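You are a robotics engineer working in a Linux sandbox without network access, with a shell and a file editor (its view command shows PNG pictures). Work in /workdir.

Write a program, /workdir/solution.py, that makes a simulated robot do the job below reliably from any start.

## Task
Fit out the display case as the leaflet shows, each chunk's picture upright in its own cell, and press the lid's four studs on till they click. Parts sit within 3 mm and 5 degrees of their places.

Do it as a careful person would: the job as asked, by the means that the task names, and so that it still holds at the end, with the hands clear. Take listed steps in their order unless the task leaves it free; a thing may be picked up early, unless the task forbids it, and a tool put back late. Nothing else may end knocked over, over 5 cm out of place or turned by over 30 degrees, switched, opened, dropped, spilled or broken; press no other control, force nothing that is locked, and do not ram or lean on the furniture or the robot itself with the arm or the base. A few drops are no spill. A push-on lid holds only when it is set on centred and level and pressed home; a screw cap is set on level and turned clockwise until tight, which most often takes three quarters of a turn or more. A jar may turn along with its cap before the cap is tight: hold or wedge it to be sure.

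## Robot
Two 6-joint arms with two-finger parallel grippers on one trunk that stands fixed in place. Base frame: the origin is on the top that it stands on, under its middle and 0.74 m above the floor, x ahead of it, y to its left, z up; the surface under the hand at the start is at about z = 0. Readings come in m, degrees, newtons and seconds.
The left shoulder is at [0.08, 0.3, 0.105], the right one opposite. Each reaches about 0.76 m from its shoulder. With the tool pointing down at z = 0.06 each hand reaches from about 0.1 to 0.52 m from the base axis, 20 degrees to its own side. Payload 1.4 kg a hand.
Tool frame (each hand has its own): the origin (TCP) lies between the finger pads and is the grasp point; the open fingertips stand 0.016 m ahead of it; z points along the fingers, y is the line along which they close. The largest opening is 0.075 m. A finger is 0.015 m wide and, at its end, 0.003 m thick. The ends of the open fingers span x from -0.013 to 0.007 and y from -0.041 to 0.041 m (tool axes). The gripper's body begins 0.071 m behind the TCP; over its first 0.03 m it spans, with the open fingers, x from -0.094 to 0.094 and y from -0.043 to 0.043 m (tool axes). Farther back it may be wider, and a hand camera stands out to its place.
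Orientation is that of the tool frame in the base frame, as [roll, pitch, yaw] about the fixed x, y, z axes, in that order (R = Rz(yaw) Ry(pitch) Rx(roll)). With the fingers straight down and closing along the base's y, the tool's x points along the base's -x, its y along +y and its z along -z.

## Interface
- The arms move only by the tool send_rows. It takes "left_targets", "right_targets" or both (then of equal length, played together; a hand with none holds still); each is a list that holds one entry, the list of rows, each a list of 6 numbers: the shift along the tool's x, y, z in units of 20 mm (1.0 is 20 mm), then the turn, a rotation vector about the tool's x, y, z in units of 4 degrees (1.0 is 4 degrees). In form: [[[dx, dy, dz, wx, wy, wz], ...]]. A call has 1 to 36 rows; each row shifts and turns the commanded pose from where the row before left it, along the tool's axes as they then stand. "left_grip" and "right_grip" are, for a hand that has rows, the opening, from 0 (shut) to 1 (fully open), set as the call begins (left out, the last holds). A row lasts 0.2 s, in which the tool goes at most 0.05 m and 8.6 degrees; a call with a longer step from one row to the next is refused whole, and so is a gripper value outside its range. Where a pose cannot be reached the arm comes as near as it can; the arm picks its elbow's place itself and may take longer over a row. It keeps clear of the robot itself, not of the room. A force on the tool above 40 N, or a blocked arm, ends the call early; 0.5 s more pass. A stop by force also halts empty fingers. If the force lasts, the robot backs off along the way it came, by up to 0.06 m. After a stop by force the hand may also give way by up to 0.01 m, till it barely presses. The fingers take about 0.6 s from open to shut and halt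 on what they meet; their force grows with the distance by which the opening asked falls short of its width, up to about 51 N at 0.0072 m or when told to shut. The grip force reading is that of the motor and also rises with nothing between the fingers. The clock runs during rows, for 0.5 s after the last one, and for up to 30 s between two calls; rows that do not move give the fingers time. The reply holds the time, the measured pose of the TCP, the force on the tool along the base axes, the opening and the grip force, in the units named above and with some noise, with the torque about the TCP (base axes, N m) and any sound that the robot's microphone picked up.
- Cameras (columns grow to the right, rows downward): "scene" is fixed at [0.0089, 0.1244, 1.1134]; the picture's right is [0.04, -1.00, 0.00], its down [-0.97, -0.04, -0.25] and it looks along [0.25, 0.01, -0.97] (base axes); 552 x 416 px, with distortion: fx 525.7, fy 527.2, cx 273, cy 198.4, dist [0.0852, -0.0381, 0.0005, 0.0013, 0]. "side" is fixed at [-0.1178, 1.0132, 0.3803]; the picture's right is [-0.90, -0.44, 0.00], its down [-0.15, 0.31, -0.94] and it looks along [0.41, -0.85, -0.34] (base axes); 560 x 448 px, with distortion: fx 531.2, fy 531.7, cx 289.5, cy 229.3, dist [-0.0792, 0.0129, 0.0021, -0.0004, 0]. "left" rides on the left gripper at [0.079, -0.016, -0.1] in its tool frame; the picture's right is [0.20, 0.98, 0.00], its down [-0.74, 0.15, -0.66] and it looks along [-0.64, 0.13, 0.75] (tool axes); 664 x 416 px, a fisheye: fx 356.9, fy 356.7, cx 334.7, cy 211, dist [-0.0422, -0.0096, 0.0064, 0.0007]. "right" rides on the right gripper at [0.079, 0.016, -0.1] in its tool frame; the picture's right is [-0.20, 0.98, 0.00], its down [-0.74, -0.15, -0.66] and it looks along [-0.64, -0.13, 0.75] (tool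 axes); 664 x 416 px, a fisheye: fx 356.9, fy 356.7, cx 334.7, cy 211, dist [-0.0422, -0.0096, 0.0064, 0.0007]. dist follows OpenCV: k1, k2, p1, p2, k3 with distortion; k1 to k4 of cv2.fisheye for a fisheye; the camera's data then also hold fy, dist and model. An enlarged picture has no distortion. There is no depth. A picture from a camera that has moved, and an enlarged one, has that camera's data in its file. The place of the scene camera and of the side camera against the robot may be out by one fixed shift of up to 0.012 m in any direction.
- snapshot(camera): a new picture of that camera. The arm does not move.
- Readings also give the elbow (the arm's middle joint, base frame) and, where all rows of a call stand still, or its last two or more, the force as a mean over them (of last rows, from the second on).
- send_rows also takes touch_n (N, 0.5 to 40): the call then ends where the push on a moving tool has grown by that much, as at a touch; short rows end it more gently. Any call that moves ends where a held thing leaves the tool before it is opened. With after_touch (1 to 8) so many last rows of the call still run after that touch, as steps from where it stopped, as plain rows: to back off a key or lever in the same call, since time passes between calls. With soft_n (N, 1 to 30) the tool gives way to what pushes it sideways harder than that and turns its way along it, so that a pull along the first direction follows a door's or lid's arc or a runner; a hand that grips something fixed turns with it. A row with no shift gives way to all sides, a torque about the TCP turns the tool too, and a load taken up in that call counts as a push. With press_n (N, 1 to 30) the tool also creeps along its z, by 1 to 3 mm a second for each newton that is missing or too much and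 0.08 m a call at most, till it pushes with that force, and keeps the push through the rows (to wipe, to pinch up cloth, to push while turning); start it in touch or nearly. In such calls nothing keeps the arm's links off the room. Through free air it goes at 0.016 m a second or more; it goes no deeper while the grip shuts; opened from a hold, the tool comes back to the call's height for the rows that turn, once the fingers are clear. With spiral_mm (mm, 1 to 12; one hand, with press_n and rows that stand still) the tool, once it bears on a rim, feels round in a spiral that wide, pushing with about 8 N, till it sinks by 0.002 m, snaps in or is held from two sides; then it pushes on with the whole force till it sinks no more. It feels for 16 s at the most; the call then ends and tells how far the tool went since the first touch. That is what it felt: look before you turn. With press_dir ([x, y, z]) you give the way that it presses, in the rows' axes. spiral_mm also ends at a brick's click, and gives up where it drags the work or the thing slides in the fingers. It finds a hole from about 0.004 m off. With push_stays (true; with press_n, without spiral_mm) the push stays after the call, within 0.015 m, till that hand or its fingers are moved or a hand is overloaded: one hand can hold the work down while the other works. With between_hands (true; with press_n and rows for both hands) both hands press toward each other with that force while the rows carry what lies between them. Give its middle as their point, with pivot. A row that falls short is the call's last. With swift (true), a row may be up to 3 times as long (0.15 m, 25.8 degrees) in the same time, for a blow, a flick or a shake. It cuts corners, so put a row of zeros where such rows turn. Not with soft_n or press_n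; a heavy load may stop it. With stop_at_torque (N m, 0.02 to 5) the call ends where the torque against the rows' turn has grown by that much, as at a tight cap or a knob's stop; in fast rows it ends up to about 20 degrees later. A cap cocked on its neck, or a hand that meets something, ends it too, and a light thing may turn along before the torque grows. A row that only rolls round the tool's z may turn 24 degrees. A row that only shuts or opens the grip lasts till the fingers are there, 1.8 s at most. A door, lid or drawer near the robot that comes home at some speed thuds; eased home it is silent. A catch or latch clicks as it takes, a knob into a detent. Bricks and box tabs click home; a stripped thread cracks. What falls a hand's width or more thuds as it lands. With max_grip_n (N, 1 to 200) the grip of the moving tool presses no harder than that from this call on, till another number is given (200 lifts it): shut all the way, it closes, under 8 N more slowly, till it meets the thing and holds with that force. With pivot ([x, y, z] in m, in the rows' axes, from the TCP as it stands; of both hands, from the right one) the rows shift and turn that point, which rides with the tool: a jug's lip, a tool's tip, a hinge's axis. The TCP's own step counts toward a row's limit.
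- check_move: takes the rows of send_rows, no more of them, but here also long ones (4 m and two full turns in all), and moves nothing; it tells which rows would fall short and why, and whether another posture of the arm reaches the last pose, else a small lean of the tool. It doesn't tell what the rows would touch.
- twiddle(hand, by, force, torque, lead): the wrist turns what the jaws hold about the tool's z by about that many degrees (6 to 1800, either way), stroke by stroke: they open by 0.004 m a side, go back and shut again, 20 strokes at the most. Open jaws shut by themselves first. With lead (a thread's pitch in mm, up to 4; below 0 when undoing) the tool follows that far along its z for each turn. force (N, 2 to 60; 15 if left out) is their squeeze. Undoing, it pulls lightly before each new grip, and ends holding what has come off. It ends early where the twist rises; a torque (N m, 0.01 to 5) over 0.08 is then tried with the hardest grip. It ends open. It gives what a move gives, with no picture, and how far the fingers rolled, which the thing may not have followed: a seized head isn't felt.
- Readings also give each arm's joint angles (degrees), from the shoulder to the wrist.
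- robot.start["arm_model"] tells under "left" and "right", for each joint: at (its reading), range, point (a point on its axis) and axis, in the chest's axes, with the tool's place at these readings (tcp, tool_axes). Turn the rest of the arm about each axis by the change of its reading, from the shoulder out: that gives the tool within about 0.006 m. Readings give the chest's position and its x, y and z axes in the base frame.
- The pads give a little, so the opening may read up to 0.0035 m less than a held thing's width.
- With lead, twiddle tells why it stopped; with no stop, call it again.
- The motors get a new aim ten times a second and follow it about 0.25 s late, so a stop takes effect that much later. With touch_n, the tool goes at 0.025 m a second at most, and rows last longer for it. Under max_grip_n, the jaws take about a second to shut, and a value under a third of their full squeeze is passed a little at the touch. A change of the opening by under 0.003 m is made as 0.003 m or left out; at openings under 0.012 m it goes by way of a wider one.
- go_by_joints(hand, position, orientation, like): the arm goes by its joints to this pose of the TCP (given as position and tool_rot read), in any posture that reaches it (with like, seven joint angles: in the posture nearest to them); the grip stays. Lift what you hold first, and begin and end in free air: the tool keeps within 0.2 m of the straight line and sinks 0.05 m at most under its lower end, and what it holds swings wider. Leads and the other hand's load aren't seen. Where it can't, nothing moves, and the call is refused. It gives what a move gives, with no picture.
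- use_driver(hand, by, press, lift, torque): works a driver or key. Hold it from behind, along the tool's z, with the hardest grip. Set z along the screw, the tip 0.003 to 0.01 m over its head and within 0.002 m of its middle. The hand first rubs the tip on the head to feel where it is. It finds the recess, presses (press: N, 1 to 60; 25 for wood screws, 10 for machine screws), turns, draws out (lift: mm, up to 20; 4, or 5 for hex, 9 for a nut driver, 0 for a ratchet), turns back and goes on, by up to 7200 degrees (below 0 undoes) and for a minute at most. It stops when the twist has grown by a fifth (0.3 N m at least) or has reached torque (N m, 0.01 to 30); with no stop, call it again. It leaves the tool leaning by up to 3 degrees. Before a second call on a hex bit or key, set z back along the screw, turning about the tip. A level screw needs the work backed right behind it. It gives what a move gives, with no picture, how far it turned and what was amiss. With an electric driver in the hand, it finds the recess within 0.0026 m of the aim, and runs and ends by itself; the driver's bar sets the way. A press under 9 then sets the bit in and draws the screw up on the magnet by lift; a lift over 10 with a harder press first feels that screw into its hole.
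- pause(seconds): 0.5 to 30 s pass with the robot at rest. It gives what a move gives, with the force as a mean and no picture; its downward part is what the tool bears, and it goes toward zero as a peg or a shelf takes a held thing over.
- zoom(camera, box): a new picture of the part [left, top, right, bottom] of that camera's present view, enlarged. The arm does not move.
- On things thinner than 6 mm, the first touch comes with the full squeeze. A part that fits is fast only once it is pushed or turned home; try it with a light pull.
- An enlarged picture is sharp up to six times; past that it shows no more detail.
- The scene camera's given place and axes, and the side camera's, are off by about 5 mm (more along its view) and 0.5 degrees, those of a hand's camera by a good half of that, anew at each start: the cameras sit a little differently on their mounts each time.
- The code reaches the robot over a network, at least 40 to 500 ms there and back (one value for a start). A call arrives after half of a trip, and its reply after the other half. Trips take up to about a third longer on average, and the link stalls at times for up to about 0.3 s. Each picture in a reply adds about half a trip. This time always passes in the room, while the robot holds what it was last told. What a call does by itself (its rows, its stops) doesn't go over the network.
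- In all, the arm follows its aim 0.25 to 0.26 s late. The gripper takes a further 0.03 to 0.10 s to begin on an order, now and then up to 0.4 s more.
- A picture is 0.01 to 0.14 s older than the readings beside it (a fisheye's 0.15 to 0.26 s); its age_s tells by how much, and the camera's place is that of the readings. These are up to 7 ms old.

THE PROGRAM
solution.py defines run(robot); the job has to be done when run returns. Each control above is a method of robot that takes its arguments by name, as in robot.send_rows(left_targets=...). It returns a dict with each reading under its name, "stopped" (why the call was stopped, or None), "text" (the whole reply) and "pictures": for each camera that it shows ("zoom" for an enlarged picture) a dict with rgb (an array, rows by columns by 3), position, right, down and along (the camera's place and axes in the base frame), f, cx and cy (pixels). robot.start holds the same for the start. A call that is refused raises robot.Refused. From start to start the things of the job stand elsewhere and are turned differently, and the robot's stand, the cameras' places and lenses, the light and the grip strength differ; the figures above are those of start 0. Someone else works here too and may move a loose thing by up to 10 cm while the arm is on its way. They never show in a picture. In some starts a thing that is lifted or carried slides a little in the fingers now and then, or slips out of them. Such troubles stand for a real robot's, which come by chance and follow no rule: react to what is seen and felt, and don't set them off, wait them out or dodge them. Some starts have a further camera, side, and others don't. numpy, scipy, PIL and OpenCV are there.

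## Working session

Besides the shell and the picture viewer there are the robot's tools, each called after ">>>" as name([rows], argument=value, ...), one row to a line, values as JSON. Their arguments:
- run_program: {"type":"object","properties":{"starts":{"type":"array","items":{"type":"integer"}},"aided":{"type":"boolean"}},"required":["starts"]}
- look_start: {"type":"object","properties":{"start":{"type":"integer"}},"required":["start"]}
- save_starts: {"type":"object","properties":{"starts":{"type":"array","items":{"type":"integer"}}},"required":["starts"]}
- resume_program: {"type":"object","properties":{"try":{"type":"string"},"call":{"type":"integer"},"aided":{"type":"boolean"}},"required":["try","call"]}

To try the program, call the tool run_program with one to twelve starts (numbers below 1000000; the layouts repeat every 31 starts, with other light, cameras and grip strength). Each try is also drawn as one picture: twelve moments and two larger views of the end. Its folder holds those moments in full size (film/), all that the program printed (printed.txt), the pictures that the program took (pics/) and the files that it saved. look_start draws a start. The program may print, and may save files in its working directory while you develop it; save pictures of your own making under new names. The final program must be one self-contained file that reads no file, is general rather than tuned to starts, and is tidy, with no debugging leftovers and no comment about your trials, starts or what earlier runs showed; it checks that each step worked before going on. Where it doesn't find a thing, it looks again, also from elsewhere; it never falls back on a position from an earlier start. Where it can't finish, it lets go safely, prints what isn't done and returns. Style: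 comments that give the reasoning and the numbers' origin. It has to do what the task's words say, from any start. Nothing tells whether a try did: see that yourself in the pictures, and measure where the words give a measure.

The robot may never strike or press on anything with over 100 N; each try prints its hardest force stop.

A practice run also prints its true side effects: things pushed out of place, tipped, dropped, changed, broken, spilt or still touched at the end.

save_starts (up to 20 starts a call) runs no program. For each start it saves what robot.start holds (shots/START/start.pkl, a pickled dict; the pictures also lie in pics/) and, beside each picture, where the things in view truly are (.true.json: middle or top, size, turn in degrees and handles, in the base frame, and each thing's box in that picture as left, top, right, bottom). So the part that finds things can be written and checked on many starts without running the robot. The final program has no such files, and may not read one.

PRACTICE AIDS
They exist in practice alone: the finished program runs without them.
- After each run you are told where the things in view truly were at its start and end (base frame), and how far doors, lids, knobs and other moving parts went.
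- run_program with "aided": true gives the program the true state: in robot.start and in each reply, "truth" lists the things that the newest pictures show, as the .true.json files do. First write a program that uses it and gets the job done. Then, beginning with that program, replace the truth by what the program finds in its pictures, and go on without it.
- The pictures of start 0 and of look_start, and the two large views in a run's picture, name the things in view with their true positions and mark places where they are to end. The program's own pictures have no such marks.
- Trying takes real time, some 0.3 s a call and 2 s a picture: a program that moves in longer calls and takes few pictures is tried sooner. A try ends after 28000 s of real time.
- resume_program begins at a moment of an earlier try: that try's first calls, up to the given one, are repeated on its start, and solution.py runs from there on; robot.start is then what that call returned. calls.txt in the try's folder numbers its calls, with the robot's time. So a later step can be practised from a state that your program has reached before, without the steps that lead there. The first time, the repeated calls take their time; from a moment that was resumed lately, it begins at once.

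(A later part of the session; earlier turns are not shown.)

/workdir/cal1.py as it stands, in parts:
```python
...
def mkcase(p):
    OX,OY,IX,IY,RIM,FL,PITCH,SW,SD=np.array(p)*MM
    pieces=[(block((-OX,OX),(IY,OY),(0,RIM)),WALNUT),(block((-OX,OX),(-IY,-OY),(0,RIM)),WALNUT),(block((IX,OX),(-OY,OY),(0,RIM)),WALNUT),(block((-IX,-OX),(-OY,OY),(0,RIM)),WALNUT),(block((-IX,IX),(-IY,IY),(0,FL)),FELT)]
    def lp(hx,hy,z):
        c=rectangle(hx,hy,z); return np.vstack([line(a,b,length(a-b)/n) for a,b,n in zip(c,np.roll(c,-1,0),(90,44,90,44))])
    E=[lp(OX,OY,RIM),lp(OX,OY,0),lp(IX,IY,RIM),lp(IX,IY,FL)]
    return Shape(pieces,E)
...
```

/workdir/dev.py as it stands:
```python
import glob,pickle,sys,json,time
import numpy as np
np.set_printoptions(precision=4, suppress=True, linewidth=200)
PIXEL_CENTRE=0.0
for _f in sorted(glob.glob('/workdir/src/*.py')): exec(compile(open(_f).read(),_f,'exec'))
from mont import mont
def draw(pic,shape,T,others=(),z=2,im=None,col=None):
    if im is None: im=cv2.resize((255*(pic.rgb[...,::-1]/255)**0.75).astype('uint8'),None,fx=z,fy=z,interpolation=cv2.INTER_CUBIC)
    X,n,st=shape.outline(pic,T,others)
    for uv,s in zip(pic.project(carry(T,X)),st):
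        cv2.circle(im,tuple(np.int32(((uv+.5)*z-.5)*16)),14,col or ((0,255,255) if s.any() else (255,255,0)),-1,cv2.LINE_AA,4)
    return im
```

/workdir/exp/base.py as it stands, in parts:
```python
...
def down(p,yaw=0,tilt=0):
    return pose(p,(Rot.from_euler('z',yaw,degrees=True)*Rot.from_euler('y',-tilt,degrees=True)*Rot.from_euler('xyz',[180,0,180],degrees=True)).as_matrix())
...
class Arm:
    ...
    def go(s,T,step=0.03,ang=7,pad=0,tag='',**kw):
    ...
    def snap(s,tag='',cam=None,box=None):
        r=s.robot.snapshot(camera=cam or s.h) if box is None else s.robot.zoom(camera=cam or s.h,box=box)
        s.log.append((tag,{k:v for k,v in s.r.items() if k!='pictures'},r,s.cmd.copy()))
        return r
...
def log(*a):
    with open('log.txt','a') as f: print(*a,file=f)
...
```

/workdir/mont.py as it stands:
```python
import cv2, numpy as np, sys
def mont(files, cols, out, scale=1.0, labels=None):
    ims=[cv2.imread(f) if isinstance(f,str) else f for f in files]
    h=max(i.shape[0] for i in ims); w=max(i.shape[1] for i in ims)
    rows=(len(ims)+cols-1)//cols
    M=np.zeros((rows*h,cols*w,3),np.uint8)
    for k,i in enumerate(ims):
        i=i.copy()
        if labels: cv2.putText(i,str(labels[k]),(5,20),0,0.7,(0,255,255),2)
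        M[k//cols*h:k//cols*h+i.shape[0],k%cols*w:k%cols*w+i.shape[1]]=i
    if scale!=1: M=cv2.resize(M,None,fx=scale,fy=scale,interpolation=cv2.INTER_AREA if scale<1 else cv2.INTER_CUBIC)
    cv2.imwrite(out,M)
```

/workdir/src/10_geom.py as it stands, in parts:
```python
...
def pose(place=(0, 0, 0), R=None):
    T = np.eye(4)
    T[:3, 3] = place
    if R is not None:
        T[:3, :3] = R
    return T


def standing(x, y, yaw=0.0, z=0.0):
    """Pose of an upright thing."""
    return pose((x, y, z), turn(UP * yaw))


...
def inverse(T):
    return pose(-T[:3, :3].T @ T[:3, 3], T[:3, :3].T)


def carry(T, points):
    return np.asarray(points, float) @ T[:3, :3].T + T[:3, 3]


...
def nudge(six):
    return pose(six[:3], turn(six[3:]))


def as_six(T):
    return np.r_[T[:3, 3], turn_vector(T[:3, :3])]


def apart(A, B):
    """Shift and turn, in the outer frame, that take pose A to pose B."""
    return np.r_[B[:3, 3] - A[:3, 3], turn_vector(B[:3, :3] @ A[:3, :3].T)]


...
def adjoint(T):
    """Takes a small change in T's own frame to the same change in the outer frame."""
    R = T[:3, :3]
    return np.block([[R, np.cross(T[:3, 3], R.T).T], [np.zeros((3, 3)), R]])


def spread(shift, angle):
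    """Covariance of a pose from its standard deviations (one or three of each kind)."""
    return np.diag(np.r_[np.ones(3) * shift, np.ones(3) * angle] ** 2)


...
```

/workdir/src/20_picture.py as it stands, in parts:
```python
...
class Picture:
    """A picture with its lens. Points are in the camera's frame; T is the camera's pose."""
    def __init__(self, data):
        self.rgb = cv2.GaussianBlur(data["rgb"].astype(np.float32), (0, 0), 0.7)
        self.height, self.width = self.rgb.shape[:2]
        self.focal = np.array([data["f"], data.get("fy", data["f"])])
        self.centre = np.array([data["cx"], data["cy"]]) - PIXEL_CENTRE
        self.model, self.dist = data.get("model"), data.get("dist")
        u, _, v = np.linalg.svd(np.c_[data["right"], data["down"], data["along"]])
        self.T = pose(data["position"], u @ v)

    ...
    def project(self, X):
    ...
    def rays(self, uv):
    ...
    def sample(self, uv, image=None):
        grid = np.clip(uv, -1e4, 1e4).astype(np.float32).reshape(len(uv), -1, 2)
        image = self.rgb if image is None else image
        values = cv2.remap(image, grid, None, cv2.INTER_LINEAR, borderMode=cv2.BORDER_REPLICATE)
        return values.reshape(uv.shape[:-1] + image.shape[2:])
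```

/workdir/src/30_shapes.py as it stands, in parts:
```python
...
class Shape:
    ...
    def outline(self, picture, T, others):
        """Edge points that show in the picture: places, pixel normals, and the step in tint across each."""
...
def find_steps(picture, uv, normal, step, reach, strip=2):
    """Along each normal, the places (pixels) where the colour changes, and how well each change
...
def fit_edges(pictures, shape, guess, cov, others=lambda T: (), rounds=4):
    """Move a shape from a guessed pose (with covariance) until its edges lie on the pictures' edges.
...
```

View /workdir/v/a.png

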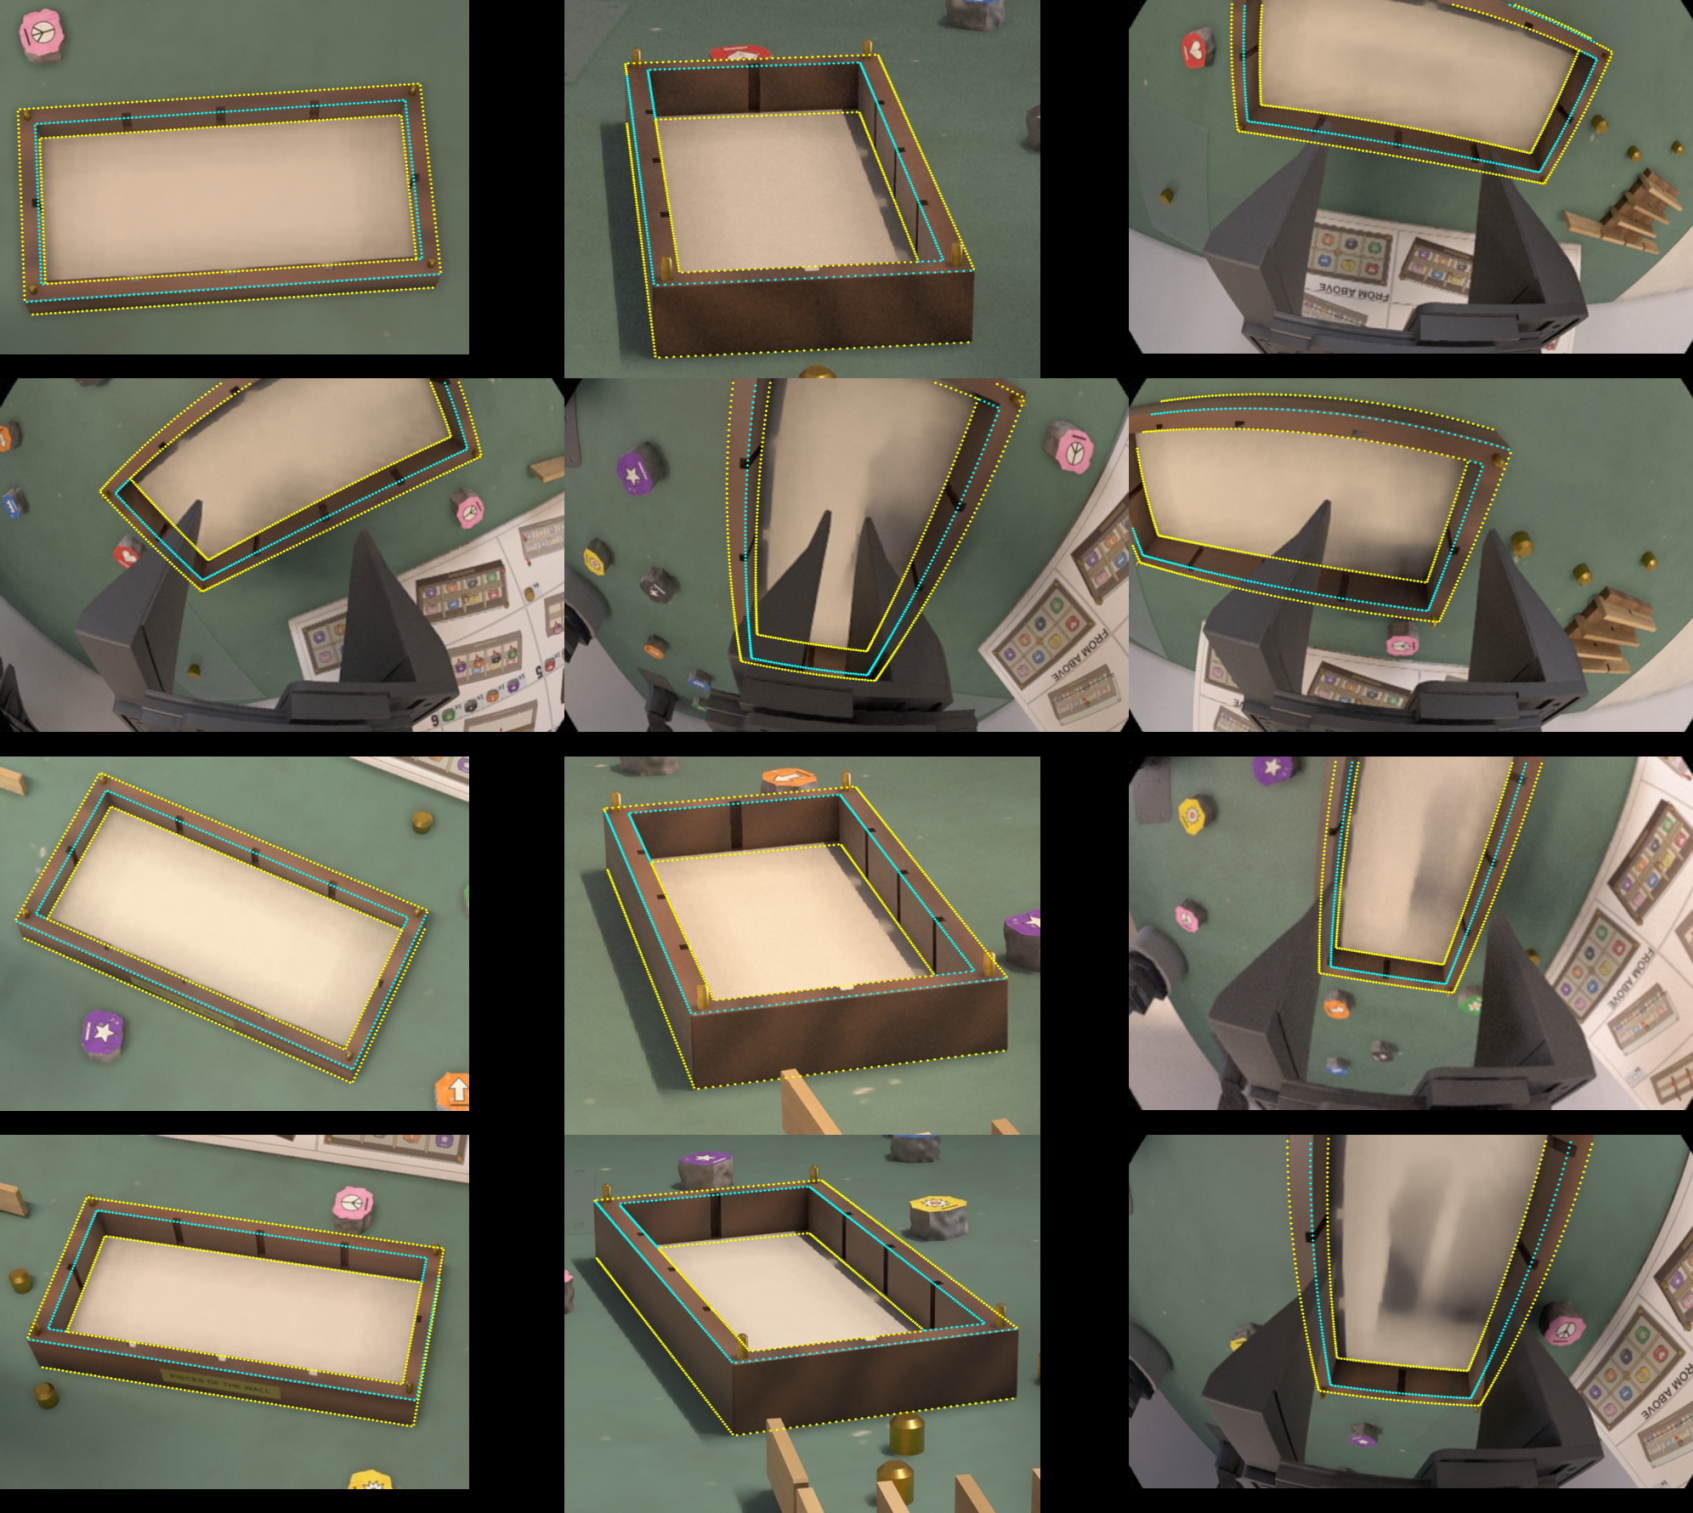

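```bash
cd /workdir && cat > calib.py <<'E'
from dev import *
from scipy.spatial import cKDTree
def refine(mk,p,obs,free,iters=5,others=None,covf=None,verbose=True):
    """obs: list of [pics, T]; joint Gauss-Newton over shape parameters and poses"""
    p=np.array(p,float)
    for it in range(iters):
        sh=mk(p); D=[]
        for k in free:
            q=p.copy(); q[k]+=.01; D.append((mk(q).edges[:,:3]-sh.edges[:,:3]))
        tree=cKDTree(sh.edges[:,:3]); H=np.eye(len(free))*1.0; g=np.zeros(len(free)); allr=[]; shares=[]
        for o in obs:
            pics,T=o[:2]; A=adjoint(inverse(T)); oth=o[2] if len(o)>2 else ()
            cov=A@spread(.002,.5*DEG)@A.T
            f=fit_edges(pics,sh,T,cov,lambda T:oth); T=o[1]=f.T; shares.append(f.share)
            Js=[];rs=[];ws=[]
            for pic in pics:
                X,n,st=sh.outline(pic,T,oth)
                if not len(X): continue
                idx=tree.query(X)[1]; uv=pic.project(carry(T,X))
                d=lambda dX:((pic.project(carry(T,X+dX))-uv)*n).sum(1)
                gr=np.stack([d(1e-5*e)/1e-5 for e in np.eye(3)],1)
                J=np.c_[gr,np.cross(X,gr),np.stack([d(x[idx])/.01 for x in D],1)]
                off,w=find_steps(pic,uv,n,st,12)
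                sg=(np.maximum(.6,np.linalg.norm(gr,axis=1)*.15*MM)*[4,3,2,1.5,1.2,1][min(it,5)])[:,None]
                pr=w*np.exp(-.5*(off/sg)**2); sure=pr.sum(1)/(pr.sum(1)+.12); r=(pr*off).sum(1)/(pr.sum(1)+1e-12)
                Js.append(J);rs.append(r);ws.append(sure/sg[:,0]**2); allr+=list(r[sure>.5])
            if not Js: continue
            J,r,w=map(np.concatenate,(Js,rs,ws)); N=(J.T*w)@J; b=(J.T*w)@r; N[:6,:6]+=np.linalg.inv(cov)*.1
            K=N[6:,:6]@np.linalg.inv(N[:6,:6]); H+=N[6:,6:]-K@N[:6,6:]; g+=b[6:]-K@b[:6]
        p[free]+=np.linalg.solve(H,g)
        if verbose or it==iters-1: print(it,p.round(2),'rms %.2f share %.2f'%(np.std(allr),np.mean(shares)))
    print('sd',np.sqrt(np.diag(np.linalg.inv(H))).round(2))
    return p
def rect(pic,T,o,ex,ey,w,h,res):
    """rectified patch of plane o+a*ex+b*ey (object frame), centred"""
    a=np.arange(-w/2,w/2+1e-9,res); b=np.arange(h/2,-h/2-1e-9,-res)
    P=np.array(o)+a[None,:,None]*np.array(ex)+b[:,None,None]*np.array(ey)
    return pic.sample(pic.project(carry(T,P)))
def show(rgb,g=.7,grid=0):
    im=np.ascontiguousarray((255*(np.clip(rgb,0,255)[...,::-1]/255)**g).astype('uint8'))
    if grid:
        h,w=im.shape[:2]; im[(h//2)%grid::grid,(w//2)%grid::grid]=255
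        for y in range((h//2)%(5*grid),h,5*grid):
            for x in range((w//2)%(5*grid),w,5*grid): cv2.circle(im,(x,y),1,(255,255,0),-1)
        cv2.drawMarker(im,(w//2,h//2),(0,0,255),0,9)
    return im
E
cat > cal2.py <<'E'
from calib import *
from cal1 import mkcase,p0
O=pickle.load(open('v/obs.pkl','rb'))
for tag in ('hand','display case'):
    obs=[[[o[2]],o[3]] for o in O if o[1]==tag]
    refine(mkcase,p0,obs,[1,2,3,4,5],6,verbose=False)
E
python3 cal2.py
```

```text
5 [146.    71.99 133.33  59.16  35.39   7.71  68.5    3.5    4.  ] rms 0.22 share 0.77
sd [0.01 0.01 0.01 0.1  0.1 ]
5 [146.    71.84 133.11  59.09  35.49   7.67  68.5    3.5    4.  ] rms 0.32 share 0.83
sd [0.03 0.03 0.03 0.03 0.04]
```

```bash
cd /workdir && cat > cal3.py <<'E'
from calib import *
import dev
from cal1 import mkcase
p=[146,72,133,59,35.5,7.5,68,3.5,5]; C=mkcase(p)
O=pickle.load(open('v/obs.pkl','rb'))
# pixel convention: warp zooms to the wide picture and correlate
for fn in ['006_start18','006_start21','006_start29','007_start18']:
    S,L=pickle.load(open(f'runs/{fn}/log.pkl','rb')); wide=None; out=[]
    for tag,r,rep,cmd in L:
        k,d=list(rep['pictures'].items())[0]; pic=Picture(d)
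        if k!='zoom': wide=pic; continue
        if tag not in('display case','long divider','handzoom','notch','slot','chunk'): continue
        zf=pic.focal[0]/wide.focal[0]
        c=wide.project(pic.rays(np.array([[pic.width/2,pic.height/2]])))[0].round().astype(int); h=int(150/zf)
        if c.min()<h: continue
        uv=np.stack(np.meshgrid(np.arange(c[0]-h,c[0]+h),np.arange(c[1]-h,c[1]+h)),-1).astype(float)
        a=wide.sample(uv).mean(2); b=pic.sample(pic.project(wide.rays(uv)),cv2.GaussianBlur(pic.rgb,(0,0),zf*.9)).mean(2)
        try: cc,W=cv2.findTransformECC(b,a,np.eye(2,3,dtype='float32'),cv2.MOTION_TRANSLATION,(3,50,1e-5),None,1); print(fn,tag,wide.model,W[:,2].round(2),round(cc,3))
        except: pass
E
python3 cal3.py
```

```text
006_start18 display case radial [-0.15 -0.18] 0.995
006_start18 long divider radial [-0.4  -0.42] 0.97
006_start18 display case radial [-0.3  -0.33] 0.995
006_start18 long divider radial [-0.38 -0.34] 0.979
006_start18 handzoom fisheye [-0.24  0.83] 0.975
006_start21 display case radial [-0.25 -0.17] 0.994
006_start21 long divider radial [-0.42 -0.49] 0.964
006_start21 display case radial [-0.37 -0.38] 0.996
006_start21 long divider radial [-0.27 -0.26] 0.985
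006_start21 handzoom fisheye [-1.93  0.3 ] 0.984
006_start29 display case radial [-0.4  -0.33] 0.992
006_start29 long divider radial [-0.44 -0.48] 0.906
006_start29 display case radial [-0.32 -0.36] 0.996
006_start29 long divider radial [-0.25 -0.24] 0.989
006_start29 handzoom fisheye [0.85 0.25] 0.985
007_start18 notch fisheye [-0.83 -0.34] 0.976
007_start18 notch fisheye [-0.2  -0.32] 0.972
007_start18 slot fisheye [-0.51 -0.48] 0.973
007_start18 slot fisheye [-0.81 -0.85] 0.997
007_start18 slot fisheye [-0.76 -0.36] 0.988
007_start18 slot fisheye [-0.21 -0.54] 0.989
007_start18 slot fisheye [-0.64 -0.68] 0.996
007_start18 chunk fisheye [-0.64 -0.61] 0.991
```

```bash
cd /workdir && sed -i 's/ - PIXEL_CENTRE/ - 0.5      # given from the first pixel'"'"'s corner/' src/20_picture.py && python3 cal2.py && cat exp/base.py > solution.py && cat >> solution.py <<'E'
def run(robot):
    a=Arm(robot,'left'); b=Arm(robot,'right'); S=robot.start; tr=S['truth']
    c=[t for t in tr if t['name']=='display case'][0]['centre']
    for arm,sg in ((a,1),(b,-1)):
        arm.go(down([0.25,sg*.3,0.14],0))
        arm.go(down([c[0],c[1]+sg*.1,0.08],-sg*81))
        for k in range(6): arm.snap('settle')
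        for g in (1,.6,.3,.1,0):
            arm.go(arm.cmd,grip=g,pad=2); arm.snap('wide'); arm.snap('fing',box=[150,100,510,300])
        arm.go(down([c[0],c[1],0.1],-sg*45),grip=1)
        for k in range(4): arm.snap('settle')
        for (dx,dy,z,yaw,tilt) in [(0,0,.14,0,0),(0,0,.14,-130,0),(-.1,.1,.14,-20,0),(-.15,.2,.1,-40,0),(0,.2,.1,-90,0),(0,-.1,.1,-50,25),(-.1,-.1,.1,0,0),(0,-.06,.08,-50,35),(.08,.15,.1,-110,0),(-.17,0,.1,0,0),(-.1,.3,.14,-70,15)]:
            arm.go(down([c[0]+dx,c[1]+sg*dy,z],sg*yaw,tilt),pad=3); arm.snap('hand')
        arm.go(down([0.25,sg*.3,0.14],0))
    pickle.dump((S,a.log,b.log),open('log.pkl','wb'))
E
```

```text
5 [146.    71.99 133.33  59.16  35.39   7.71  68.5    3.5    4.  ] rms 0.22 share 0.77
sd [0.01 0.01 0.01 0.1  0.1 ]
5 [146.    71.84 133.11  59.09  35.49   7.67  68.5    3.5    4.  ] rms 0.32 share 0.83
sd [0.03 0.03 0.03 0.03 0.04]
```

>>> run_program(starts=[24], aided=true)

```text
start 24: the program ran to its end; ended at 101 s after 102 calls; force stops 1, the hardest at 47 N; side effects: none; picture: runs/008_start24/film.png
truly, at the start (base frame, m): display case middle [0.333, -0.023, 0.024], turned 99.0 degrees; long divider middle [0.371, 0.352, 0.019], turned -88.0 degrees; short divider middle [0.275, 0.349, 0.019], turned -88.0 degrees; short divider middle [0.307, 0.35, 0.019], turned -88.0 degrees; short divider middle [0.339, 0.351, 0.019], turned -88.0 degrees; red painted chunk middle [0.49, -0.141, 0.01], turned 46.0 degrees; yellow painted chunk middle [0.376, -0.223, 0.01], turned 151.0 degrees; blue painted chunk middle [0.318, -0.421, 0.01], turned -19.0 degrees; pink painted chunk middle [0.176, -0.061, 0.01], turned 156.0 degrees; green painted chunk middle [0.17, -0.219, 0.01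], turned 119.0 degrees; black painted chunk middle [0.261, -0.528, 0.01], turned 112.0 degrees; orange painted chunk middle [0.391, -0.565, 0.01], turned -131.0 degrees; purple painted chunk middle [0.211, -0.384, 0.01], turned -154.0 degrees; clear lid middle [0.509, -0.366, 0.012], turned 84.0 degrees; press stud middle [0.084, 0.091, 0.008], turned 161.0 degrees; press stud middle [0.255, 0.228, 0.008], turned -10.0 degrees
truly, at the end (base frame, m): display case middle [0.478, -0.016, 0.024], turned 101.0 degrees; long divider middle [0.371, 0.352, 0.019], turned -88.0 degrees; short divider middle [0.275, 0.349, 0.019], turned -88.0 degrees; short divider middle [0.307, 0.35, 0.019], turned -88.0 degrees; short divider middle [0.339, 0.351, 0.019], turned -88.0 degrees; red painted chunk middle [0.595, -0.116, 0.01], turned 69.0 degrees; yellow painted chunk middle [0.376, -0.223, 0.01], turned 151.0 degrees; blue painted chunk middle [0.318, -0.421, 0.01], turned -19.0 degrees; pink painted chunk middle [0.176, -0.061, 0.01], turned 156.0 degrees; green painted chunk middle [0.17, -0.219, 0.01], turned 119.0 degrees; black painted chunk middle [0.261, -0.528, 0.01], turned 112.0 degrees; orange painted chunk middle [0.391, -0.565, 0.01], turned -131.0 degrees; purple painted chunk middle [0.211, -0.384, 0.01], turned -154.0 degrees; clear lid middle [0.509, -0.366, 0.012], turned 84.0 degrees; press stud middle [0.084, 0.091, 0.008], turned 161.0 degrees; press stud middle [0.255, 0.228, 0.008], turned -10.0 degrees
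```

```bash
cd /workdir && cat > cal4.py <<'E'
from calib import *
from cal1 import mkcase
from scipy.spatial.transform import Rotation as Rot
C=mkcase([146,72,133.2,59.1,35.5,7.6,68,3.5,5])
S,LA,LB=pickle.load(open('runs/008_start24/log.pkl','rb'))
t=S['truth'][0]; W=standing(*t['centre'][:2],t['yaw']*DEG); ims=[]
def read(r,h): return pose(r[h+'_position'], Rot.from_euler('xyz', r[h+'_tool_rot'], degrees=True).as_matrix())
for h,L in (('left',LA),('right',LB)):
    M=[]
    for s in range(31):
        d=pickle.load(open(f'shots/{s}/start.pkl','rb')); M.append(as_six(inverse(read(d,h))@Picture(d['pictures'][h]).T))
    M=np.mean(M,0); print(h,M); M=nudge(M)
    for tag,r,rep,cmd in L:
        pic=Picture(list(rep['pictures'].values())[0]); G=inverse(pic.T)@W; A=adjoint(inverse(G))
        if tag in('settle','wide'):
            f=fit_edges([pic],C,G,A@spread(.008,2.5*DEG)@A.T)
            print(h,tag,'%.2f'%f.share,(apart(cmd,W@inverse(f.T)@inverse(M))/np.r_[[MM]*3,[DEG]*3]).round(2),(apart(cmd,pic.T@inverse(M))/np.r_[[MM]*3,[DEG]*3]).round(2))
        if tag=='fing': ims.append(show(pic.rgb,.6))
mont([ims[i] for i in (0,2,4,5,7,9)],3,'v/a.png',.8)
E
python3 cal4.py
```

```text
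left [ 0.0767 -0.0166 -0.1009 -0.5997 -0.488   1.3039]
left settle 0.60 [ 4.38 10.41  0.57  1.56  2.09 -0.7 ] [ 0.85 -0.43  0.11 -0.18 -0.28  0.45]
left settle 0.62 [ 4.89  8.83  0.6   1.61  2.12 -1.2 ] [ 0.87 -0.39  0.06 -0.21 -0.28  0.45]
left settle 0.61 [ 5.04  8.71  0.79  1.7   2.09 -1.23] [ 0.87 -0.51  0.08 -0.23 -0.28  0.45]
left settle 0.61 [ 5.04  8.71  0.77  1.7   2.09 -1.23] [ 0.87 -0.52  0.09 -0.23 -0.28  0.45]
left settle 0.61 [ 5.06  8.72  0.79  1.7   2.1  -1.23] [ 0.87 -0.53  0.09 -0.24 -0.29  0.45]
left settle 0.61 [ 5.05  8.71  0.81  1.71  2.09 -1.24] [ 0.87 -0.53  0.09 -0.24 -0.29  0.45]
left wide 0.62 [ 5.1   8.72  0.79  1.7   2.13 -1.24] [ 0.88 -0.53  0.09 -0.24 -0.29  0.46]
left wide 0.49 [ 4.13  9.45 -0.76  1.92  2.09 -1.49] [ 0.85  0.33 -1.2  -0.21 -0.18  0.27]
left wide 0.46 [ 4.24  9.53 -0.54  1.69  2.04 -1.52] [ 0.76  0.37 -0.93 -0.19 -0.16  0.31]
left wide 0.48 [ 4.04  9.44 -0.01  1.6   1.71 -1.4 ] [ 1.02  0.33 -0.69 -0.22 -0.18  0.32]
left wide 0.46 [ 3.78  9.46  0.06  1.56  1.52 -1.38] [ 1.16  0.31 -0.76 -0.24 -0.2   0.33]
left settle 0.74 [10.34 14.29 -4.23  0.32  0.34 -4.74] [ 5.45  3.65 -3.17 -1.85 -1.65 -3.08]
left settle 0.74 [10.34 14.33 -4.25  0.3   0.34 -4.75] [ 5.46  3.63 -3.05 -1.87 -1.66 -3.08]
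left settle 0.74 [10.49 14.01 -3.82  0.21  0.23 -4.74] [ 5.46  3.61 -3.04 -1.87 -1.66 -3.09]
left settle 0.74 [10.53 13.91 -3.73  0.21  0.21 -4.73] [ 5.46  3.61 -3.04 -1.87 -1.66 -3.09]
right [ 0.0794  0.0171 -0.1004 -0.515  -0.6326  1.69  ]
right settle 0.16 [-15.82  -4.18 -14.06   4.3   -4.73   0.94] [-0.8  -0.54  0.76  0.21  0.08 -0.26]
right settle 0.24 [ -2.84 -18.28 -21.75  -2.61  -4.2   -4.58] [-0.68 -0.51  0.77  0.21  0.07 -0.18]
right settle 0.26 [ -3.83 -23.53 -21.31  -2.24  -4.98  -3.96] [-0.67 -0.52  0.76  0.21  0.06 -0.18]
right settle 0.24 [ -4.37 -21.33 -20.28  -2.65  -4.74  -4.17] [-0.65 -0.52  0.66  0.2   0.06 -0.19]
right settle 0.16 [-17.77  -1.04 -15.72   2.9   -6.34   0.19] [-0.65 -0.52  0.66  0.2   0.06 -0.19]
right settle 0.16 [-17.02  -3.47 -12.8    3.93  -4.8    1.07] [-0.65 -0.52  0.66  0.2   0.06 -0.19]
right wide 0.15 [-16.83  -2.29 -14.22   4.66  -5.13   1.75] [-0.64 -0.52  0.66  0.2   0.06 -0.2 ]
right wide 0.22 [  2.53 -10.08 -22.36  -2.82  -2.1   -3.85] [ 0.5  -0.35  0.79  0.26 -0.03 -0.26]
right wide 0.18 [  1.31   2.25 -21.25   4.44   0.26   2.12] [ 0.28  0.17  0.22  0.06 -0.03 -0.1 ]
right wide 0.18 [  0.95   0.5  -23.39   0.86  -1.72  -0.63] [ 0.34 -0.02  0.24  0.08 -0.04 -0.13]
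right wide 0.17 [  0.89   5.52 -23.31   0.58  -1.29  -0.57] [ 0.49 -0.13  0.25  0.07 -0.05 -0.16]
right settle 0.33 [  4.83  13.21 -25.28  -2.2   -2.52  -2.4 ] [ 0.39  0.65  0.22  0.28 -0.32  0.36]
right settle 0.32 [  6.25   0.1  -25.11  -2.43  -2.72  -2.71] [ 0.4   0.69  0.25  0.29 -0.33  0.38]
right settle 0.34 [  4.29  13.38 -24.91  -2.12  -2.51  -2.41] [ 0.4   0.71  0.26  0.3  -0.34  0.38]
right settle 0.33 [  3.57  13.95 -24.65  -2.12  -2.72  -2.45] [ 0.4   0.71  0.26  0.3  -0.34  0.38]
```

View /workdir/v/a.png

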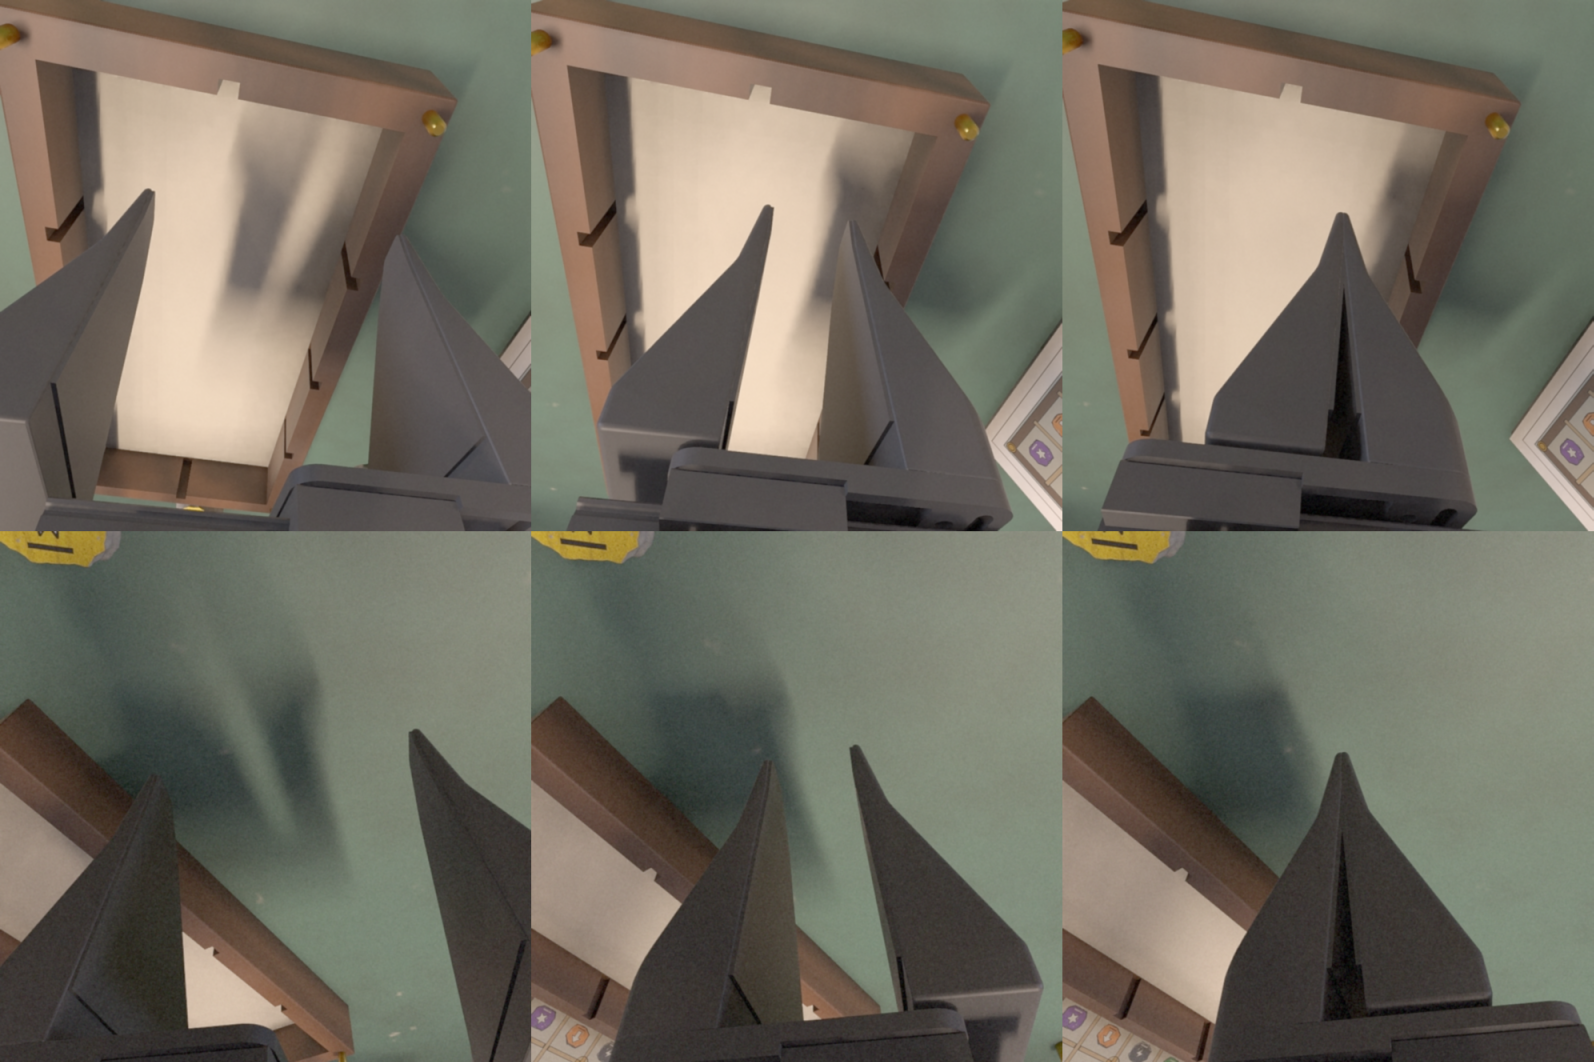

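```bash
cd /workdir
cat >> calib.py <<'E'
from scipy.spatial.transform import Rotation as Rot
def read(r,h): return pose(r[h+'_position'], Rot.from_euler('xyz', r[h+'_tool_rot'], degrees=True).as_matrix())
def P_(rep): return Picture(list(rep['pictures'].values())[0])
MNT={'left':nudge(np.array([0.079,-0.016,-0.1,-0.5997,-0.488,1.3039])),'right':nudge(np.array([0.079,0.016,-0.1,-0.515,-0.6326,1.69]))}
E
cat > cal5.py <<'E'
from calib import *
S,L=pickle.load(open('runs/006_start18/log.pkl','rb'))
G=[l for l in L if l[0]=='gripper']; ims=[]
for i,o,ex in ((0,(-.02,0,-.1),(-1,0,0)),(2,(-.02,0,-.1),(-1,0,0)),(4,(0,0,-.1),(0,1,0))):
    tag,r,rep,cmd=G[i]; pic=P_(rep); T=inverse(pic.T)@read(r,'left')
    ims.append(show(rect(pic,T,o,ex,(0,0,-1),.28,.3,.0005),.5,20))
for h in ('left','right'):
    acc=[];acc2=[]
    for s in range(31):
        d=pickle.load(open(f'shots/{s}/start.pkl','rb')); pic=Picture(d['pictures'][h]); T=inverse(MNT[h])
        acc.append(rect(pic,T,(.007,0,-.03),(0,1,0),(0,0,-1),.14,.12,.00025))
        acc2.append(rect(pic,T,(-.04,.0385*(1 if h=='left' else -1),-.03),(-1,0,0),(0,0,-1),.14,.12,.00025))
    ims.append(show(np.median(acc,0),.5,40))
ims.append(show(np.median(acc2,0),.5,40))
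mont(ims,3,'v/a.png')
E
python3 cal5.py
```

```text
(no output)
```

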